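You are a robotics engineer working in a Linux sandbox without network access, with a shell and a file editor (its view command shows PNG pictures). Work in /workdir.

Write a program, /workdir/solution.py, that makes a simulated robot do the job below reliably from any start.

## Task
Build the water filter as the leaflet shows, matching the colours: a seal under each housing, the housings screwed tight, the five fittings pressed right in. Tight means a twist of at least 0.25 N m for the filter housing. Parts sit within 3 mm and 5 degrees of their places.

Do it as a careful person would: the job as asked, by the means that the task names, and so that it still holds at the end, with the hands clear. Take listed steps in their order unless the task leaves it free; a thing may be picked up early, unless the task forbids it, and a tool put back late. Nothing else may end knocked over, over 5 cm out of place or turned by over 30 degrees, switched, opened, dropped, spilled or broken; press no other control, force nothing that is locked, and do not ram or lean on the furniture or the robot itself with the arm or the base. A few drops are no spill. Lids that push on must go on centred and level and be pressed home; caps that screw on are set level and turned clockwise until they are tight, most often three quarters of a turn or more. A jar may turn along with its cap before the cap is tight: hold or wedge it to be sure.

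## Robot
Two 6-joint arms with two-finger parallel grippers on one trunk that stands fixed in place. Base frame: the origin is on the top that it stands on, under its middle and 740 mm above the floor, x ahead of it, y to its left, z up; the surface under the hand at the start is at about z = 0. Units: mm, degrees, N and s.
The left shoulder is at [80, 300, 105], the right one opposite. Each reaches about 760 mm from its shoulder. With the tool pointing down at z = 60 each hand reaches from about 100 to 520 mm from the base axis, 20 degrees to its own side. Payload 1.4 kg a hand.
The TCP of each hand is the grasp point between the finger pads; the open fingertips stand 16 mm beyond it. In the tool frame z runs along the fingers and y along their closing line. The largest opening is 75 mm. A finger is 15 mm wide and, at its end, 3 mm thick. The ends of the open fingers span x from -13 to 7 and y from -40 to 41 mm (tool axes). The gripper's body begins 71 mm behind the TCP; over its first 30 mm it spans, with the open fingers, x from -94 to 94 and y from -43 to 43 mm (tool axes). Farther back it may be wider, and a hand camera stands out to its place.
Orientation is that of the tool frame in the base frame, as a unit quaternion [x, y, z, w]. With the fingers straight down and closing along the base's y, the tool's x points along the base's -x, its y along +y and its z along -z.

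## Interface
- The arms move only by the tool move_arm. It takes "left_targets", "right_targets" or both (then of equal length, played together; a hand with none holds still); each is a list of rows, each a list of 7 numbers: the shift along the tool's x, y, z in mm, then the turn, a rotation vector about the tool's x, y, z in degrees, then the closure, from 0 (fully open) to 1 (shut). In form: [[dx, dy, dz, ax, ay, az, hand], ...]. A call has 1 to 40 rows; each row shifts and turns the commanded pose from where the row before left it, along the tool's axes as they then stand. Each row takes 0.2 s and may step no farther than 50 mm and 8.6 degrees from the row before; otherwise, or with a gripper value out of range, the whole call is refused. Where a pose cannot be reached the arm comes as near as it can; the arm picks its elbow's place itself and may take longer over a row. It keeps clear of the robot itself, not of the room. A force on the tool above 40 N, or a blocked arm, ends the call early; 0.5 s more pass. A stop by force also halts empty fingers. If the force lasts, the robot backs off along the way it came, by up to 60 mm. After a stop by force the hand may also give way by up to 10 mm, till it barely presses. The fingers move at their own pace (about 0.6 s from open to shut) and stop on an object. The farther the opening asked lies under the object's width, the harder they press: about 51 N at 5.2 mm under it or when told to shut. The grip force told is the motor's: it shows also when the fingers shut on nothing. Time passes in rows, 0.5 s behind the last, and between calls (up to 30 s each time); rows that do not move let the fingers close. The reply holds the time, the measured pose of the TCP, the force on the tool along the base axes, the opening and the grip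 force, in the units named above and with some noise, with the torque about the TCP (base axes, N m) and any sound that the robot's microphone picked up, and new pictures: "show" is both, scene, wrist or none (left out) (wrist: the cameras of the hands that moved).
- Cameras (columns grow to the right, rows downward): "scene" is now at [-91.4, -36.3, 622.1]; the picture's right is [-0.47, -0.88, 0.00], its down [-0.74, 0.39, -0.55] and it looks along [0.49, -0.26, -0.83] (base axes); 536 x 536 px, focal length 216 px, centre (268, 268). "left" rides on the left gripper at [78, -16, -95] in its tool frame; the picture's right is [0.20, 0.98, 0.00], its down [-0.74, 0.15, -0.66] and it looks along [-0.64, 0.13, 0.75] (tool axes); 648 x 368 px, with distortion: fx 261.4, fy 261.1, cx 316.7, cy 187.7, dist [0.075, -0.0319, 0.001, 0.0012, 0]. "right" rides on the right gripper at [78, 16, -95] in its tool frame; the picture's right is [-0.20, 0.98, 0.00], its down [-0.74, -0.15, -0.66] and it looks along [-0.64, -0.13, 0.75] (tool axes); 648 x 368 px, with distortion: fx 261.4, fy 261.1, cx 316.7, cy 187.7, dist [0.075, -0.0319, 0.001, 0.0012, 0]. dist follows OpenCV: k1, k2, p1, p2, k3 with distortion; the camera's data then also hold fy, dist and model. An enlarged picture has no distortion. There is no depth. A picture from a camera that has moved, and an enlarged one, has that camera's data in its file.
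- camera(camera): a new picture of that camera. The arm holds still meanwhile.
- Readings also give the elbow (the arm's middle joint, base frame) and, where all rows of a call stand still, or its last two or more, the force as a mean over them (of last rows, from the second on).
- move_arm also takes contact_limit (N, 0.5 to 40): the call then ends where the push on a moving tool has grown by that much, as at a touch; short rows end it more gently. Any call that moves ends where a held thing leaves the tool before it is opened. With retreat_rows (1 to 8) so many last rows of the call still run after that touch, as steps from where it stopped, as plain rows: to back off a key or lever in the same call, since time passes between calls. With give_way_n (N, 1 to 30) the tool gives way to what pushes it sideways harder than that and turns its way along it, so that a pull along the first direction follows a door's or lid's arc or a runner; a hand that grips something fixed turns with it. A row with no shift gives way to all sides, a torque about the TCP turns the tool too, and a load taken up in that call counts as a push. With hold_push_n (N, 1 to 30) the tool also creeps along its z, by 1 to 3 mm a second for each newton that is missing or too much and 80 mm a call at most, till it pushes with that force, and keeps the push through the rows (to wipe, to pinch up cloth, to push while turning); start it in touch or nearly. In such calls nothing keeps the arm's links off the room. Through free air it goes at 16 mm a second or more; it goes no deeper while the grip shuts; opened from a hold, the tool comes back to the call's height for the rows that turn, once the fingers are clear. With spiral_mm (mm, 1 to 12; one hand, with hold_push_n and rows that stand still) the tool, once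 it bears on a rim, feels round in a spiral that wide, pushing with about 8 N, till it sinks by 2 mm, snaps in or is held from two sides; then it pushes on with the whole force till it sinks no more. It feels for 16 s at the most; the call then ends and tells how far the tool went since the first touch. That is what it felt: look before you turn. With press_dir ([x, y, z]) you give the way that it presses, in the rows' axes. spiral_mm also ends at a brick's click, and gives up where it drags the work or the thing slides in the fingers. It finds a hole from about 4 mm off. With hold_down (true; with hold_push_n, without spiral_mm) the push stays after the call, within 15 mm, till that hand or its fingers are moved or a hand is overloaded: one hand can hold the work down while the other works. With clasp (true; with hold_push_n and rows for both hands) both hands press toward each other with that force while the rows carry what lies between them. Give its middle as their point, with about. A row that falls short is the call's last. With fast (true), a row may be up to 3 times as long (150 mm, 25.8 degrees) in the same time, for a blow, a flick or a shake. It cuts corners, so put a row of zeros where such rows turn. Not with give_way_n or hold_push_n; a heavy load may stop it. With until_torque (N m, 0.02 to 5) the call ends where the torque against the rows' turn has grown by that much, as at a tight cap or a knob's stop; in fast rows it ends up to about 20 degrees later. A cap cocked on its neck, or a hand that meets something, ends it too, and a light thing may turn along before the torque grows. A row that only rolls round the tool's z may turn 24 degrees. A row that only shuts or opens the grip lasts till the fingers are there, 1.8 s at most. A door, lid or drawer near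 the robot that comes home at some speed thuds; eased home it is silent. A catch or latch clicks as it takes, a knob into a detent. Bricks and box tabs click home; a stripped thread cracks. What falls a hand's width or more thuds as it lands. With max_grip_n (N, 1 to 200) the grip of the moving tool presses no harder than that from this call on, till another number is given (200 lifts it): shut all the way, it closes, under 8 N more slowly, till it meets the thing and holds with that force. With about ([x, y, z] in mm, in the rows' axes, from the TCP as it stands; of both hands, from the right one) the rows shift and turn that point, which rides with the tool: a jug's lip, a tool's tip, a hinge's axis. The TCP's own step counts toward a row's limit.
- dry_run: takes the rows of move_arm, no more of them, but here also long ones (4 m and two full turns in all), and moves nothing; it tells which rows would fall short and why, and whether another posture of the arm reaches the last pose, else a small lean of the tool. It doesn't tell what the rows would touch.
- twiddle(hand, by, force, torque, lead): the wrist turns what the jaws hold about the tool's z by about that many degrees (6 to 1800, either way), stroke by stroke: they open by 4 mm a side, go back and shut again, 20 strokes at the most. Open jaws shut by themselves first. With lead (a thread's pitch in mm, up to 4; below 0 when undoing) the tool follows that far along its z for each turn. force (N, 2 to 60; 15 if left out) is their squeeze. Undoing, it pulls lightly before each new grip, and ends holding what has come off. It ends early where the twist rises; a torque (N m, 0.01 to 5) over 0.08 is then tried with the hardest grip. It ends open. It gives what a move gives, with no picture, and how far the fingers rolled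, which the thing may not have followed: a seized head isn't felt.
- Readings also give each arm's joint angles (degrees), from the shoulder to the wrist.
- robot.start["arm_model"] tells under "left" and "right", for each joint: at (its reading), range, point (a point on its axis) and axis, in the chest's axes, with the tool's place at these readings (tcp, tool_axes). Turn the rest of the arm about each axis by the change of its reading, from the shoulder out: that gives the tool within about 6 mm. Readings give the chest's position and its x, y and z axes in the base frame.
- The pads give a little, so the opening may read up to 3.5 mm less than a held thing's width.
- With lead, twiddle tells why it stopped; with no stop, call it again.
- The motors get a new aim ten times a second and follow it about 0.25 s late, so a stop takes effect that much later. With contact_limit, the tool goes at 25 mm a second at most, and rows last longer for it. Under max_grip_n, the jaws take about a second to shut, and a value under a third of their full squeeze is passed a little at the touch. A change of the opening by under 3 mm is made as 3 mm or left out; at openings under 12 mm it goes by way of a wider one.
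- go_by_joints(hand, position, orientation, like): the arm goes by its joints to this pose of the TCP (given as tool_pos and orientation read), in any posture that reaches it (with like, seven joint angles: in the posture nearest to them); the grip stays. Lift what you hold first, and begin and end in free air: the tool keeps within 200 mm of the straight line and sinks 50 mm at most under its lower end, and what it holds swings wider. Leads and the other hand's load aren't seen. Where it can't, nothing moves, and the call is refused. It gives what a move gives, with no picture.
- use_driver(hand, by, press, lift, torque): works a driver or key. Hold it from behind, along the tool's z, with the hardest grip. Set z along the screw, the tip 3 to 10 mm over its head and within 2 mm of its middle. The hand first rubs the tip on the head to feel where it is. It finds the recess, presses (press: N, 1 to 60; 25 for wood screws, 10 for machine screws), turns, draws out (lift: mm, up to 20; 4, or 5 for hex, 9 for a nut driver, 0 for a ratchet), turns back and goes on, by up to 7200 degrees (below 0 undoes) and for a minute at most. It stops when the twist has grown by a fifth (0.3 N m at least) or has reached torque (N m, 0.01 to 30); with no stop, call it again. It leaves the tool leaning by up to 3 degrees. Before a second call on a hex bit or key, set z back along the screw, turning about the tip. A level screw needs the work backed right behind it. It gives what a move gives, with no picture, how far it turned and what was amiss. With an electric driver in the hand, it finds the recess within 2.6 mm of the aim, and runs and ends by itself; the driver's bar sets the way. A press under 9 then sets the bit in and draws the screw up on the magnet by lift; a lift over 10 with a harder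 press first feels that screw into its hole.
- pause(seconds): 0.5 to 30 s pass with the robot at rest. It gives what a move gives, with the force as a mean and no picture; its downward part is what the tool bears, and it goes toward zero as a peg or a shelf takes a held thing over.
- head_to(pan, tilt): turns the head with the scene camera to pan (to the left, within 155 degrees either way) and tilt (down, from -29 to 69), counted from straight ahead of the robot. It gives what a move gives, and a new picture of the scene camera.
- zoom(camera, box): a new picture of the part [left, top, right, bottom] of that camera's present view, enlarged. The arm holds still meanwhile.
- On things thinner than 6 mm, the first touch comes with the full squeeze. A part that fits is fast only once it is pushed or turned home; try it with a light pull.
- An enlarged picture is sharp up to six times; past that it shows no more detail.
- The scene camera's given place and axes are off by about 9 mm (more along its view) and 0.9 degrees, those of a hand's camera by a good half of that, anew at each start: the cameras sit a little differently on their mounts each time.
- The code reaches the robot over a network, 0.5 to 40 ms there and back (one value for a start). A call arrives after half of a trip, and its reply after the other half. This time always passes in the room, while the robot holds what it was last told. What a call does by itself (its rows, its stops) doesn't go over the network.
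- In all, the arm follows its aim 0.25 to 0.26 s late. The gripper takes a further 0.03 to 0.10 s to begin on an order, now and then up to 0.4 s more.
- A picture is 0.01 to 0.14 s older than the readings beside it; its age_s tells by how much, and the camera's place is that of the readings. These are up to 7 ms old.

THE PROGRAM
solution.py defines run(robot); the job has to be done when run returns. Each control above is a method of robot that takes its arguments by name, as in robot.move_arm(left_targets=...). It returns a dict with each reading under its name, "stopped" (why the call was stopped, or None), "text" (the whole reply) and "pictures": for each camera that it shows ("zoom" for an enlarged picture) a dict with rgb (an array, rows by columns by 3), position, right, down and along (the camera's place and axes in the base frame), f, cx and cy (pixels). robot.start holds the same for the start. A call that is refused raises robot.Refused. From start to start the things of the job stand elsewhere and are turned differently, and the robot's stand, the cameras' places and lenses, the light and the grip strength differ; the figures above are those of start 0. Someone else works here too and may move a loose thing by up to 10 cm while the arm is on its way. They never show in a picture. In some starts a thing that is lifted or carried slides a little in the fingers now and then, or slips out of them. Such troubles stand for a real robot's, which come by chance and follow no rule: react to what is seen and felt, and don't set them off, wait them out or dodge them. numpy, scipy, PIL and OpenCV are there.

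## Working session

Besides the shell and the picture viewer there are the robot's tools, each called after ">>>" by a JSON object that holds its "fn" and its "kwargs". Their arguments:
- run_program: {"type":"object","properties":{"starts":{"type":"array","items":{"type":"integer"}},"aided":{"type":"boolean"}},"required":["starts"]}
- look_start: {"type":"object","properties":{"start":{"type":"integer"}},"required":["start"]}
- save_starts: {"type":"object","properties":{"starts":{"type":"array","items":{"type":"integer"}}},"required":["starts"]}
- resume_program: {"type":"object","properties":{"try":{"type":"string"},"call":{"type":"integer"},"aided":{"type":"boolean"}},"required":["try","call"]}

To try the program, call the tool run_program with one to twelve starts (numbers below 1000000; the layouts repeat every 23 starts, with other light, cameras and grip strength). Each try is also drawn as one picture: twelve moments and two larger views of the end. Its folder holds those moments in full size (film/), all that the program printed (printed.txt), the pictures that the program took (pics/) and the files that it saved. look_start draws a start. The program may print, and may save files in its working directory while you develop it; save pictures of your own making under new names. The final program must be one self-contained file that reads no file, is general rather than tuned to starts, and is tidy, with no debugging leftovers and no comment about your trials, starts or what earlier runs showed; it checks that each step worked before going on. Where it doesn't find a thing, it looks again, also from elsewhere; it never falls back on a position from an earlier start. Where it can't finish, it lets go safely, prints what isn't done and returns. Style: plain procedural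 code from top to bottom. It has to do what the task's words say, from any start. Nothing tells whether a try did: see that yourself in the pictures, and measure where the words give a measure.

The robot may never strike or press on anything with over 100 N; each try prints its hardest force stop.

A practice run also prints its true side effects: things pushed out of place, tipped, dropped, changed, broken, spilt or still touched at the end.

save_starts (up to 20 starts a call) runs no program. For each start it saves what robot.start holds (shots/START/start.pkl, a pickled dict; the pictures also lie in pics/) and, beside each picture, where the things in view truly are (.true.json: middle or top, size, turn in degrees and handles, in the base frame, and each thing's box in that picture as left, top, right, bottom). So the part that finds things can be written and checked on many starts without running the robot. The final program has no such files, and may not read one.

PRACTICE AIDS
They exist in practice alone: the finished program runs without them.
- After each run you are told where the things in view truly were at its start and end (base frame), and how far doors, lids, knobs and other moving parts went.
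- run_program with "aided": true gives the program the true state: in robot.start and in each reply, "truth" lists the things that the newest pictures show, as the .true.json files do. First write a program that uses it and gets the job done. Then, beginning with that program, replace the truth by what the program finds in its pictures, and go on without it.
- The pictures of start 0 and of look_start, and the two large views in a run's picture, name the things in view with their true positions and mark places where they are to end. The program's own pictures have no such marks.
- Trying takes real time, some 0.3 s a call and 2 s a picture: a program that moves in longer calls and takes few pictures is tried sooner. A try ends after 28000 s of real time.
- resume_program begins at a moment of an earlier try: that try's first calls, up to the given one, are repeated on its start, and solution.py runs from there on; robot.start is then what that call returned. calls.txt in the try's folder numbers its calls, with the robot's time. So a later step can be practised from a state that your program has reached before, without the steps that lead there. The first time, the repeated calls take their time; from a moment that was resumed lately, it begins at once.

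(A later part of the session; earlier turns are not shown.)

>>> {"fn": "run_program", "kwargs": {"starts": [133,134,135,136,137]}}

```text
start 133: the program ran to its end; ended at 2058 s after 908 calls; force stops 0; side effects: none; picture: runs/068_start133/film.png
truly, at the start (base frame, mm): filter base middle [302.0, -126.0, 27.0], turned -92.0 degrees; seal ring middle [428.0, 12.0, 19.0], turned 92.0 degrees; sediment cartridge middle [160.0, 182.0, 48.0], turned -54.0 degrees; seal ring middle [431.0, -75.0, 19.0], turned 92.0 degrees; carbon cartridge middle [158.0, -59.0, 48.0], turned 118.0 degrees; seal ring middle [434.0, -162.0, 19.0], turned 92.0 degrees; resin cartridge middle [158.0, -141.0, 48.0], turned 61.0 degrees; filter housing middle [157.0, 98.0, 28.0], turned -3.0 degrees; filter housing middle [331.0, 147.0, 28.0], turned 8.0 degrees; filter housing middle [471.0, 137.0, 28.0], turned 54.0 degrees; inlet elbow middle [388.0, -415.0, 8.0], turned 110.0 degrees; pressure gauge middle [503.0, -76.0, 19.0], turned -76.0 degrees; drain bung middle [217.0, -320.0, 11.0], turned -127.0 degrees; swan spout middle [296.0, -357.0, 75.0], turned -92.0 degrees; pilot nozzle middle [398.0, 300.0, 38.0], turned 90.0 degrees; flame probe middle [398.0, 258.0, 38.0], turned 90.0 degrees
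truly, at the end (base frame, mm): filter base middle [302.0, -126.0, 27.0], turned -92.0 degrees; seal ring middle [329.0, -215.0, 32.0], turned 41.0 degrees; sediment cartridge middle [334.0, -40.0, 78.0], turned -115.0 degrees; seal ring middle [332.0, -128.0, 32.0], turned -147.0 degrees; carbon cartridge middle [331.0, -127.0, 78.0], turned 101.0 degrees; seal ring middle [333.0, -40.0, 32.0], turned 145.0 degrees; resin cartridge middle [330.0, -213.0, 78.0], turned 32.0 degrees; filter housing middle [334.0, -40.0, 88.0], turned 155.0 degrees; filter housing middle [332.0, -127.0, 88.0], turned 142.0 degrees; filter housing middle [330.0, -214.0, 88.0], turned -108.0 degrees; inlet elbow middle [251.0, -17.0, 54.0], turned -92.0 degrees; pressure gauge middle [257.0, -71.0, 52.0], turned -82.0 degrees; drain bung middle [256.0, -125.0, 49.0], turned 164.0 degrees; tap knob middle [255.0, -178.0, 52.0], turned 178.0 degrees; swan spout middle [225.0, -232.0, 101.0], turned -90.0 degrees
Setback: the left arm could not reach a place

start 134: the program ran to its end; ended at 2066 s after 941 calls; force stops 0; side effects: none; picture: runs/068_start134/film.png
truly, at the start (base frame, mm): filter base middle [195.0, -144.0, 27.0], turned 166.0 degrees; seal ring middle [417.0, -2.0, 19.0], turned 90.0 degrees; sediment cartridge middle [176.0, 22.0, 48.0], turned 154.0 degrees; seal ring middle [417.0, -89.0, 19.0], turned 90.0 degrees; carbon cartridge middle [387.0, 164.0, 48.0], turned 34.0 degrees; seal ring middle [416.0, -176.0, 19.0], turned 90.0 degrees; resin cartridge middle [300.0, 159.0, 48.0], turned 28.0 degrees; filter housing middle [101.0, 103.0, 28.0], turned -11.0 degrees; filter housing middle [378.0, 93.0, 53.0], turned 85.0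 degrees; filter housing middle [497.0, 187.0, 28.0], turned 171.0 degrees; inlet elbow middle [192.0, -312.0, 8.0], turned -101.0 degrees; pressure gauge middle [522.0, -430.0, 19.0], turned 148.0 degrees; drain bung middle [509.0, -362.0, 11.0], turned 176.0 degrees; tap knob middle [493.0, -168.0, 15.0], turned 175.0 degrees; swan spout middle [240.0, -365.0, 75.0], turned -85.0 degrees; pilot nozzle middle [398.0, 300.0, 38.0], turned 90.0 degrees
truly, at the end (base frame, mm): filter base middle [194.0, -144.0, 27.0], turned 167.0 degrees; sediment cartridge middle [272.0, -194.0, 78.0], turned 179.0 degrees; seal ring middle [103.0, -152.0, 32.0], turned -125.0 degrees; carbon cartridge middle [187.0, -172.0, 78.0], turned 61.0 degrees; seal ring middle [271.0, -193.0, 32.0], turned 173.0 degrees; resin cartridge middle [103.0, -153.0, 78.0], turned -61.0 degrees; filter housing middle [187.0, -173.0, 88.0], turned -122.0 degrees; filter housing middle [272.0, -193.0, 88.0], turned 83.0 degrees; filter housing middle [103.0, -153.0, 88.0], turned -175.0 degrees; inlet elbow middle [312.0, -117.0, 54.0], turned 166.0 degrees; pressure gauge middle [258.0, -112.0, 52.0], turned -147.0 degrees; drain bung middle [205.0, -99.0, 50.0], turned 29.0 degrees; tap knob middle [153.0, -86.0, 52.0], turned -11.0 degrees; swan spout middle [106.0, -47.0, 101.0], turned 167.0 degrees

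start 135: the program ran to its end; ended at 2021 s after 939 calls; force stops 0; side effects: none; picture: runs/068_start135/film.png
truly, at the start (base frame, mm): filter base middle [293.0, -217.0, 27.0], turned -92.0 degrees; seal ring middle [414.0, -133.0, 19.0], turned 94.0 degrees; sediment cartridge middle [223.0, 31.0, 48.0], turned -177.0 degrees; seal ring middle [419.0, -220.0, 19.0], turned 94.0 degrees; carbon cartridge middle [155.0, -246.0, 48.0], turned -150.0 degrees; seal ring middle [425.0, -307.0, 19.0], turned 94.0 degrees; resin cartridge middle [98.0, -164.0, 48.0], turned 58.0 degrees; filter housing middle [102.0, 108.0, 28.0], turned -76.0 degrees; filter housing middle [335.0, -11.0, 28.0], turned -12.0 degrees; filter housing middle [481.0, 42.0, 28.0], turned 113.0 degrees; inlet elbow middle [346.0, -531.0, 8.0], turned -156.0 degrees; pressure gauge middle [503.0, -197.0, 19.0], turned 180.0 degrees; tap knob middle [457.0, -506.0, 15.0], turned 122.0 degrees; swan spout middle [259.0, -460.0, 75.0], turned -88.0 degrees; spark plug middle [398.0, 242.0, 38.0], turned 90.0 degrees; pilot nozzle middle [398.0, 200.0, 38.0], turned 90.0 degrees
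truly, at the end (base frame, mm): filter base middle [289.0, -218.0, 27.0], turned -93.0 degrees; sediment cartridge middle [323.0, -132.0, 78.0], turned 173.0 degrees; seal ring middle [324.0, -132.0, 32.0], turned 172.0 degrees; carbon cartridge middle [320.0, -220.0, 78.0], turned 132.0 degrees; seal ring middle [315.0, -307.0, 32.0], turned -13.0 degrees; resin cartridge middle [315.0, -307.0, 78.0], turned 8.0 degrees; filter housing middle [324.0, -133.0, 88.0], turned 153.0 degrees; filter housing middle [319.0, -219.0, 88.0], turned -125.0 degrees; filter housing middle [315.0, -306.0, 88.0], turned -152.0 degrees; inlet elbow middle [241.0, -107.0, 54.0], turned -93.0 degrees; pressure gauge middle [246.0, -162.0, 52.0], turned 41.0 degrees; drain bung middle [243.0, -216.0, 49.0], turned 72.0 degrees; tap knob middle [241.0, -269.0, 52.0], turned 117.0 degrees; swan spout middle [210.0, -322.0, 101.0], turned -92.0 degrees
Setback: the housing does not go in
Setback: the housing has to be brought in anew

start 136: the program ran to its end; ended at 1862 s after 870 calls; force stops 0; side effects: none; picture: runs/068_start136/film.png
truly, at the start (base frame, mm): filter base middle [287.0, -206.0, 27.0], turned -87.0 degrees; seal ring middle [426.0, -128.0, 19.0], turned 90.0 degrees; sediment cartridge middle [106.0, -177.0, 48.0], turned -109.0 degrees; seal ring middle [426.0, -215.0, 19.0], turned 90.0 degrees; carbon cartridge middle [473.0, -55.0, 48.0], turned 138.0 degrees; seal ring middle [426.0, -302.0, 19.0], turned 90.0 degrees; resin cartridge middle [508.0, -203.0, 48.0], turned 112.0 degrees; filter housing middle [134.0, 83.0, 28.0], turned 51.0 degrees; filter housing middle [318.0, 25.0, 53.0], turned 103.0 degrees; filter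 housing middle [451.0, 25.0, 28.0], turned 172.0 degrees; inlet elbow middle [494.0, -529.0, 8.0], turned -8.0 degrees; pressure gauge middle [505.0, -295.0, 19.0], turned -16.0 degrees; drain bung middle [171.0, -183.0, 11.0], turned -51.0 degrees; tap knob middle [502.0, -416.0, 15.0], turned -125.0 degrees; swan spout middle [206.0, -496.0, 75.0], turned -84.0 degrees; spark plug middle [398.0, 242.0, 38.0], turned 90.0 degrees
truly, at the end (base frame, mm): filter base middle [287.0, -206.0, 27.0], turned -87.0 degrees; sediment cartridge middle [312.0, -117.0, 78.0], turned -108.0 degrees; carbon cartridge middle [317.0, -204.0, 78.0], turned 45.0 degrees; resin cartridge middle [322.0, -292.0, 78.0], turned -134.0 degrees; filter housing middle [317.0, -204.0, 88.0], turned -120.0 degrees; filter housing middle [312.0, -117.0, 88.0], turned 99.0 degrees; filter housing middle [322.0, -291.0, 88.0], turned -125.0 degrees; inlet elbow middle [228.0, -101.0, 54.0], turned -88.0 degrees; pressure gauge middle [238.0, -154.0, 52.0], turned 20.0 degrees; drain bung middle [241.0, -208.0, 49.0], turned -124.0 degrees; tap knob middle [244.0, -262.0, 52.0], turned 104.0 degrees; swan spout middle [219.0, -318.0, 101.0], turned -86.0 degrees

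start 137: the program ran to its end; ended at 1911 s after 887 calls; force stops 0; side effects: none; picture: runs/068_start137/film.png
truly, at the start (base frame, mm): filter base middle [293.0, -115.0, 27.0], turned -90.0 degrees; seal ring middle [426.0, -28.0, 19.0], turned 90.0 degrees; sediment cartridge middle [138.0, -73.0, 48.0], turned 131.0 degrees; seal ring middle [426.0, -115.0, 19.0], turned 90.0 degrees; carbon cartridge middle [512.0, 23.0, 48.0], turned 30.0 degrees; seal ring middle [426.0, -202.0, 19.0], turned 90.0 degrees; resin cartridge middle [273.0, 86.0, 48.0], turned -132.0 degrees; filter housing middle [144.0, 61.0, 28.0], turned -22.0 degrees; filter housing middle [362.0, 106.0, 28.0], turned 146.0 degrees; filter housing middle [475.0, 154.0, 28.0], turned 40.0 degrees; inlet elbow middle [499.0, -261.0, 8.0], turned -90.0 degrees; pressure gauge middle [609.0, -357.0, 19.0], turned -109.0 degrees; drain bung middle [494.0, -111.0, 11.0], turned -88.0 degrees; tap knob middle [413.0, -408.0, 15.0], turned -66.0 degrees; swan spout middle [258.0, -360.0, 75.0], turned -90.0 degrees; pilot nozzle middle [398.0, 300.0, 38.0], turned 90.0 degrees
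truly, at the end (base frame, mm): filter base middle [292.0, -115.0, 27.0], turned -90.0 degrees; sediment cartridge middle [323.0, -28.0, 78.0], turned 179.0 degrees; carbon cartridge middle [323.0, -116.0, 78.0], turned -2.0 degrees; seal ring middle [323.0, -28.0, 33.0], turned -160.0 degrees; resin cartridge middle [322.0, -202.0, 78.0], turned 126.0 degrees; filter housing middle [322.0, -115.0, 88.0], turned 126.0 degrees; filter housing middle [323.0, -28.0, 88.0], turned 65.0 degrees; filter housing middle [322.0, -202.0, 88.0], turned -92.0 degrees; inlet elbow middle [240.0, -7.0, 54.0], turned -91.0 degrees; pressure gauge middle [247.0, -61.0, 52.0], turned -128.0 degrees; drain bung middle [246.0, -115.0, 49.0], turned -166.0 degrees; tap knob middle [246.0, -169.0, 52.0], turned 151.0 degrees; swan spout middle [218.0, -223.0, 101.0], turned -89.0 degrees
```

>>> {"fn": "run_program", "kwargs": {"starts": [138,139,140,141,142]}}

```text
start 138: the program ran to its end; ended at 2002 s after 927 calls; force stops 0; side effects: none; picture: runs/069_start138/film.png
truly, at the start (base frame, mm): filter base middle [293.0, -329.0, 27.0], turned -89.0 degrees; seal ring middle [426.0, -228.0, 19.0], turned 90.0 degrees; sediment cartridge middle [390.0, -115.0, 48.0], turned 70.0 degrees; seal ring middle [426.0, -315.0, 19.0], turned 90.0 degrees; carbon cartridge middle [463.0, -138.0, 48.0], turned -157.0 degrees; seal ring middle [426.0, -402.0, 19.0], turned 90.0 degrees; resin cartridge middle [214.0, -130.0, 48.0], turned -51.0 degrees; filter housing middle [68.0, -138.0, 28.0], turned -34.0 degrees; filter housing middle [285.0, -32.0, 28.0], turned 89.0 degrees; filter housing middle [495.0, -49.0, 53.0], turned 114.0 degrees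; inlet elbow middle [468.0, -449.0, 8.0], turned 57.0 degrees; pressure gauge middle [588.0, -579.0, 19.0], turned -166.0 degrees; drain bung middle [501.0, -388.0, 11.0], turned 149.0 degrees; tap knob middle [164.0, -310.0, 15.0], turned 177.0 degrees; swan spout middle [258.0, -560.0, 75.0], turned -90.0 degrees; jet manifold middle [430.0, 300.0, 13.0], turned -90.0 degrees
truly, at the end (base frame, mm): filter base middle [292.0, -329.0, 27.0], turned -89.0 degrees; seal ring middle [323.0, -328.0, 32.0], turned 95.0 degrees; sediment cartridge middle [321.0, -241.0, 78.0], turned 51.0 degrees; seal ring middle [320.0, -241.0, 32.0], turned 53.0 degrees; carbon cartridge middle [322.0, -328.0, 78.0], turned 120.0 degrees; seal ring middle [324.0, -415.0, 33.0], turned 51.0 degrees; resin cartridge middle [324.0, -416.0, 78.0], turned -91.0 degrees; filter housing middle [322.0, -329.0, 88.0], turned -175.0 degrees; filter housing middle [321.0, -242.0, 88.0], turned -179.0 degrees; filter housing middle [324.0, -416.0, 88.0], turned 75.0 degrees; inlet elbow middle [237.0, -222.0, 54.0], turned -89.0 degrees; pressure gauge middle [245.0, -276.0, 52.0], turned -91.0 degrees; drain bung middle [246.0, -330.0, 49.0], turned 144.0 degrees; tap knob middle [247.0, -384.0, 53.0], turned 152.0 degrees; swan spout middle [221.0, -440.0, 102.0], turned -87.0 degrees

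start 139: the program ran to its end; ended at 2171 s after 910 calls; force stops 0; side effects: none; picture: runs/069_start139/film.png
truly, at the start (base frame, mm): filter base middle [293.0, -115.0, 27.0], turned -90.0 degrees; seal ring middle [426.0, -28.0, 19.0], turned 90.0 degrees; sediment cartridge middle [80.0, -90.0, 48.0], turned 79.0 degrees; seal ring middle [426.0, -115.0, 19.0], turned 90.0 degrees; carbon cartridge middle [501.0, -214.0, 48.0], turned 77.0 degrees; seal ring middle [426.0, -202.0, 19.0], turned 90.0 degrees; resin cartridge middle [510.0, -76.0, 48.0], turned 26.0 degrees; filter housing middle [281.0, 70.0, 28.0], turned 170.0 degrees; filter housing middle [237.0, 186.0, 53.0], turned 96.0 degrees; filter housing middle [449.0, 120.0, 28.0], turned -97.0 degrees; inlet elbow middle [519.0, -154.0, 8.0], turned 31.0 degrees; drain bung middle [514.0, -5.0, 11.0], turned -12.0 degrees; tap knob middle [623.0, -351.0, 15.0], turned 110.0 degrees; swan spout middle [242.0, -347.0, 75.0], turned -99.0 degrees; pilot nozzle middle [398.0, 300.0, 38.0], turned 90.0 degrees; flame probe middle [398.0, 258.0, 38.0], turned 90.0 degrees
truly, at the end (base frame, mm): filter base middle [293.0, -115.0, 27.0], turned -90.0 degrees; sediment cartridge middle [323.0, -27.0, 78.0], turned 50.0 degrees; seal ring middle [323.0, -115.0, 33.0], turned 88.0 degrees; carbon cartridge middle [323.0, -114.0, 78.0], turned 110.0 degrees; seal ring middle [323.0, -28.0, 32.0], turned 176.0 degrees; resin cartridge middle [323.0, -202.0, 78.0], turned -6.0 degrees; filter housing middle [323.0, -115.0, 88.0], turned -170.0 degrees; filter housing middle [323.0, -28.0, 88.0], turned 59.0 degrees; filter housing middle [323.0, -202.0, 88.0],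 turned -158.0 degrees; inlet elbow middle [240.0, -7.0, 54.0], turned -90.0 degrees; pressure gauge middle [247.0, -61.0, 52.0], turned 56.0 degrees; drain bung middle [247.0, -115.0, 50.0], turned 177.0 degrees; tap knob middle [247.0, -169.0, 52.0], turned 119.0 degrees; swan spout middle [219.0, -223.0, 101.0], turned -89.0 degrees
Setback: the right arm could not reach a place
Something is in the way to the gauge
Setback: the fingers missed the gauge
Setback: the left arm could not reach a place
Setback: the fingers missed the gauge
Setback: the right arm could not reach a place
Something is in the way to the gauge
Setback: the fingers missed the gauge
Setback: the right arm could not reach a place
Setback: a place is out of reach

start 140: the program ran to its end; ended at 2303 s after 1020 calls; force stops 0; side effects: none; picture: runs/069_start140/film.png
truly, at the start (base frame, mm): filter base middle [293.0, -315.0, 27.0], turned -90.0 degrees; seal ring middle [427.0, -156.0, 19.0], turned 92.0 degrees; sediment cartridge middle [250.0, -124.0, 48.0], turned 71.0 degrees; seal ring middle [429.0, -243.0, 19.0], turned 92.0 degrees; carbon cartridge middle [511.0, -309.0, 48.0], turned -162.0 degrees; seal ring middle [432.0, -330.0, 19.0], turned 92.0 degrees; resin cartridge middle [515.0, -100.0, 48.0], turned -167.0 degrees; filter housing middle [133.0, -130.0, 28.0], turned -65.0 degrees; filter housing middle [286.0, -32.0, 28.0], turned -10.0 degrees; filter housing middle [493.0, -13.0, 28.0], turned 9.0 degrees; inlet elbow middle [198.0, -611.0, 8.0], turned -175.0 degrees; drain bung middle [176.0, -519.0, 11.0], turned 175.0 degrees; tap knob middle [433.0, -598.0, 12.0], turned 39.0 degrees; swan spout middle [288.0, -579.0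, 75.0], turned -83.0 degrees; jet manifold middle [430.0, 300.0, 13.0], turned -90.0 degrees; seal board middle [429.0, -243.0, 9.0], turned -88.0 degrees
truly, at the end (base frame, mm): filter base middle [293.0, -315.0, 27.0], turned -90.0 degrees; seal ring middle [323.0, -228.0, 32.0], turned -30.0 degrees; sediment cartridge middle [322.0, -227.0, 78.0], turned 74.0 degrees; seal ring middle [323.0, -401.0, 32.0], turned 59.0 degrees; carbon cartridge middle [323.0, -315.0, 78.0], turned 147.0 degrees; seal ring middle [322.0, -314.0, 33.0], turned 116.0 degrees; resin cartridge middle [323.0, -402.0, 78.0], turned 158.0 degrees; filter housing middle [323.0, -315.0, 88.0], turned 146.0 degrees; filter housing middle [323.0, -402.0, 88.0], turned -141.0 degrees; filter housing middle [322.0, -228.0, 88.0], turned 116.0 degrees; inlet elbow middle [239.0, -207.0, 54.0], turned -89.0 degrees; pressure gauge middle [246.0, -261.0, 52.0], turned 13.0 degrees; drain bung middle [247.0, -315.0, 49.0], turned 161.0 degrees; tap knob middle [247.0, -369.0, 52.0], turned 90.0 degrees; swan spout middle [220.0, -424.0, 101.0], turned -89.0 degrees
Setback: the housing has slid in the fingers
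Setback: the housing has to be brought in anew
Setback: the housing has slid in the fingers
Setback: the housing has to be brought in anew

start 141: the program ran to its end; ended at 1790 s after 840 calls; force stops 0; side effects: none; picture: runs/069_start141/film.png
truly, at the start (base frame, mm): filter base middle [293.0, -165.0, 27.0], turned -90.0 degrees; seal ring middle [417.0, -74.0, 19.0], turned 89.0 degrees; sediment cartridge middle [160.0, -147.0, 48.0], turned -81.0 degrees; seal ring middle [414.0, -161.0, 19.0], turned 89.0 degrees; carbon cartridge middle [406.0, -3.0, 48.0], turned -75.0 degrees; seal ring middle [412.0, -248.0, 19.0], turned 89.0 degrees; resin cartridge middle [487.0, 49.0, 48.0], turned 32.0 degrees; filter housing middle [226.0, 73.0, 28.0], turned -140.0 degrees; filter housing middle [354.0, 91.0, 53.0], turned 104.0 degrees; filter housing middle [491.0, 158.0, 28.0], turned 145.0 degrees; inlet elbow middle [285.0, -457.0, 8.0], turned 59.0 degrees; drain bung middle [350.0, -469.0, 11.0], turned -59.0 degrees; tap knob middle [396.0, -312.0, 15.0], turned -93.0 degrees; spark plug middle [398.0, 292.0, 38.0], turned 90.0 degrees; pilot nozzle middle [398.0, 250.0, 38.0], turned 90.0 degrees; probe block middle [398.0, 250.0, 12.0], turned -90.0 degrees
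truly, at the end (base frame, mm): filter base middle [293.0, -165.0, 27.0], turned -90.0 degrees; seal ring middle [323.0, -78.0, 33.0], turned -178.0 degrees; sediment cartridge middle [323.0, -78.0, 78.0], turned -77.0 degrees; carbon cartridge middle [324.0, -165.0, 78.0], turned -89.0 degrees; resin cartridge middle [322.0, -252.0, 78.0], turned -71.0 degrees; filter housing middle [323.0, -165.0, 88.0], turned 12.0 degrees; filter housing middle [323.0, -78.0, 88.0], turned 90.0 degrees; filter housing middle [323.0, -252.0, 88.0], turned -142.0 degrees; inlet elbow middle [240.0, -57.0, 54.0], turned -90.0 degrees; pressure gauge middle [247.0, -111.0, 52.0], turned 1.0 degrees; drain bung middle [247.0, -165.0, 49.0], turned 99.0 degrees; tap knob middle [247.0, -219.0, 52.0], turned 104.0 degrees; swan spout middle [219.0, -273.0, 101.0], turned -89.0 degrees

start 142: the program ran to its end; ended at 2048 s after 968 calls; force stops 0; side effects: none; picture: runs/069_start142/film.png
truly, at the start (base frame, mm): filter base middle [284.0, -103.0, 27.0], turned 89.0 degrees; seal ring middle [418.0, -38.0, 19.0], turned 89.0 degrees; sediment cartridge middle [545.0, 181.0, 48.0], turned -142.0 degrees; seal ring middle [416.0, -125.0, 19.0], turned 89.0 degrees; carbon cartridge middle [499.0, -107.0, 48.0], turned 161.0 degrees; seal ring middle [415.0, -212.0, 19.0], turned 89.0 degrees; resin cartridge middle [150.0, -27.0, 48.0], turned -9.0 degrees; filter housing middle [148.0, 107.0, 28.0], turned 104.0 degrees; filter housing middle [328.0, 110.0, 28.0], turned -114.0 degrees; filter housing middle [445.0, 140.0, 28.0], turned -94.0 degrees; inlet elbow middle [505.0, -200.0, 8.0], turned 85.0 degrees; pressure gauge middle [431.0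, -371.0, 19.0], turned -4.0 degrees; drain bung middle [424.0, -299.0, 11.0], turned 35.0 degrees; swan spout middle [133.0, -378.0, 75.0], turned -84.0 degrees; pilot nozzle middle [398.0, 300.0, 38.0], turned 90.0 degrees; flame probe middle [398.0, 258.0, 38.0], turned 90.0 degrees
truly, at the end (base frame, mm): filter base middle [284.0, -103.0, 27.0], turned 89.0 degrees; seal ring middle [254.0, -103.0, 32.0], turned 127.0 degrees; sediment cartridge middle [252.0, -190.0, 78.0], turned -144.0 degrees; seal ring middle [256.0, -15.0, 32.0], turned 121.0 degrees; carbon cartridge middle [253.0, -102.0, 78.0], turned -160.0 degrees; seal ring middle [251.0, -189.0, 32.0], turned 150.0 degrees; resin cartridge middle [255.0, -15.0, 78.0], turned -22.0 degrees; filter housing middle [254.0, -102.0, 88.0], turned 161.0 degrees; filter housing middle [252.0, -189.0, 88.0], turned -171.0 degrees; filter housing middle [255.0, -15.0, 88.0], turned 145.0 degrees; inlet elbow middle [335.0, -212.0, 54.0], turned 88.0 degrees; pressure gauge middle [329.0, -158.0, 52.0], turned -24.0 degrees; drain bung middle [330.0, -104.0, 49.0], turned 112.0 degrees; tap knob middle [331.0, -49.0, 52.0], turned -91.0 degrees; swan spout middle [359.0, 5.0, 102.0], turned 90.0 degrees
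Setback: the right arm was stopped in row 5 (right hand): the held thing left the tool
Setback: the seal has slipped out
Setback: the right arm was stopped in row 17 (right hand): the held thing left the tool
Setback: the seal has slipped out
Setback: the seal has dropped into its seat
Setback: the seal does not sit right
Setback: the right arm was stopped in row 5 (right hand): the held thing left the tool
Setback: the seal has slipped out
Setback: the seal has dropped into its seat
Setback: the fingers missed the knob
```

```bash
cd /workdir && cmp solution.py final_068.py && echo same && python -c "import ast;ast.parse(open('solution.py').read());print('ok')" && wc -l solution.py && ls runs | tail -12 && grep -nE "open\(|pickle|truth|dbg|imwrite|np\.load" solution.py | head
```

```text
same
ok
2479 solution.py
067_start131
067_start132
068_start133
068_start134
068_start135
068_start136
068_start137
069_start138
069_start139
069_start140
069_start141
069_start142
```

View /workdir/runs/069_start142/film.png

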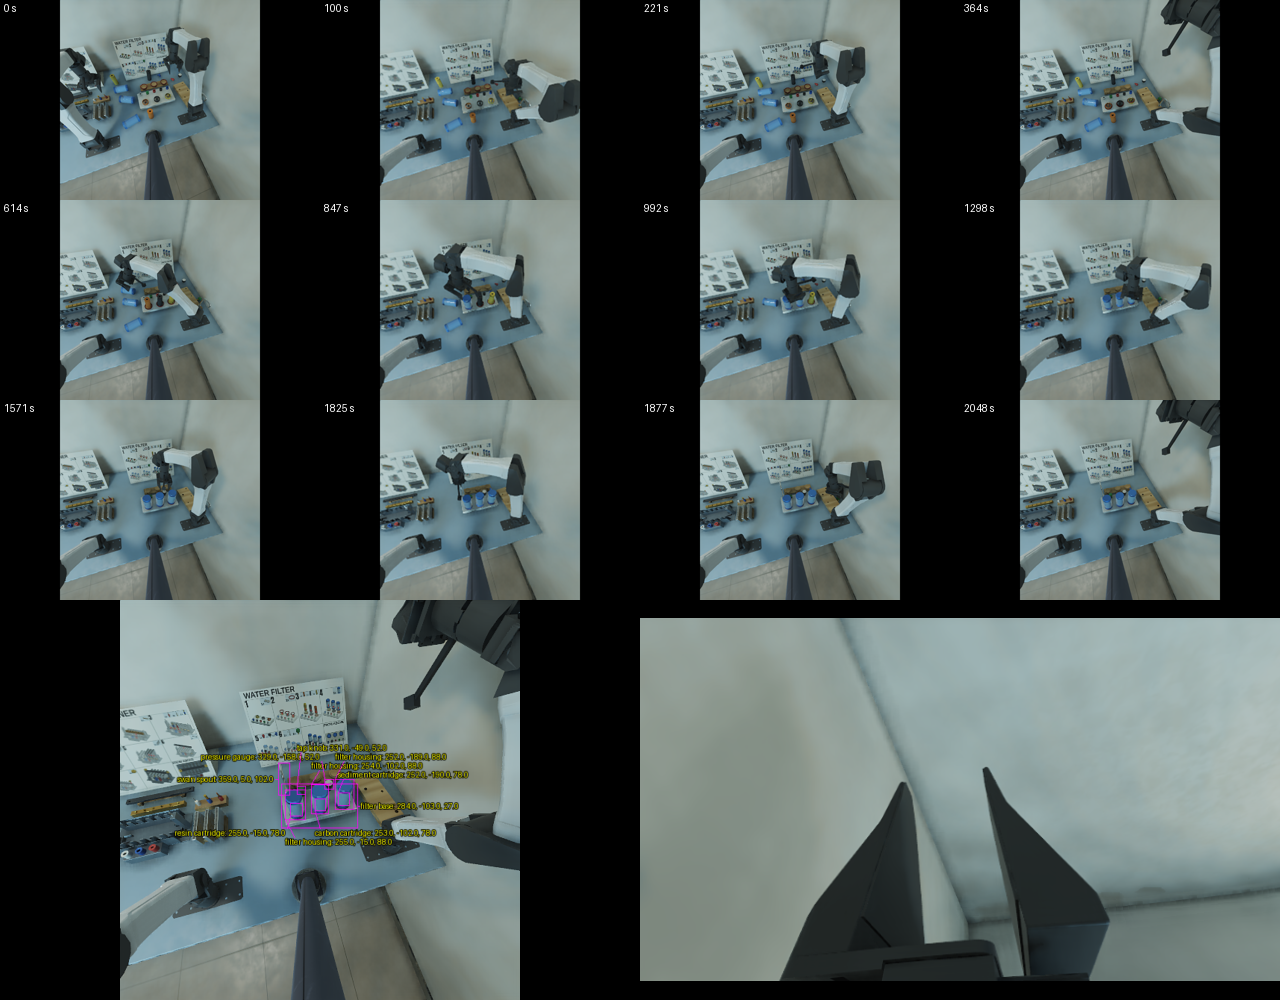

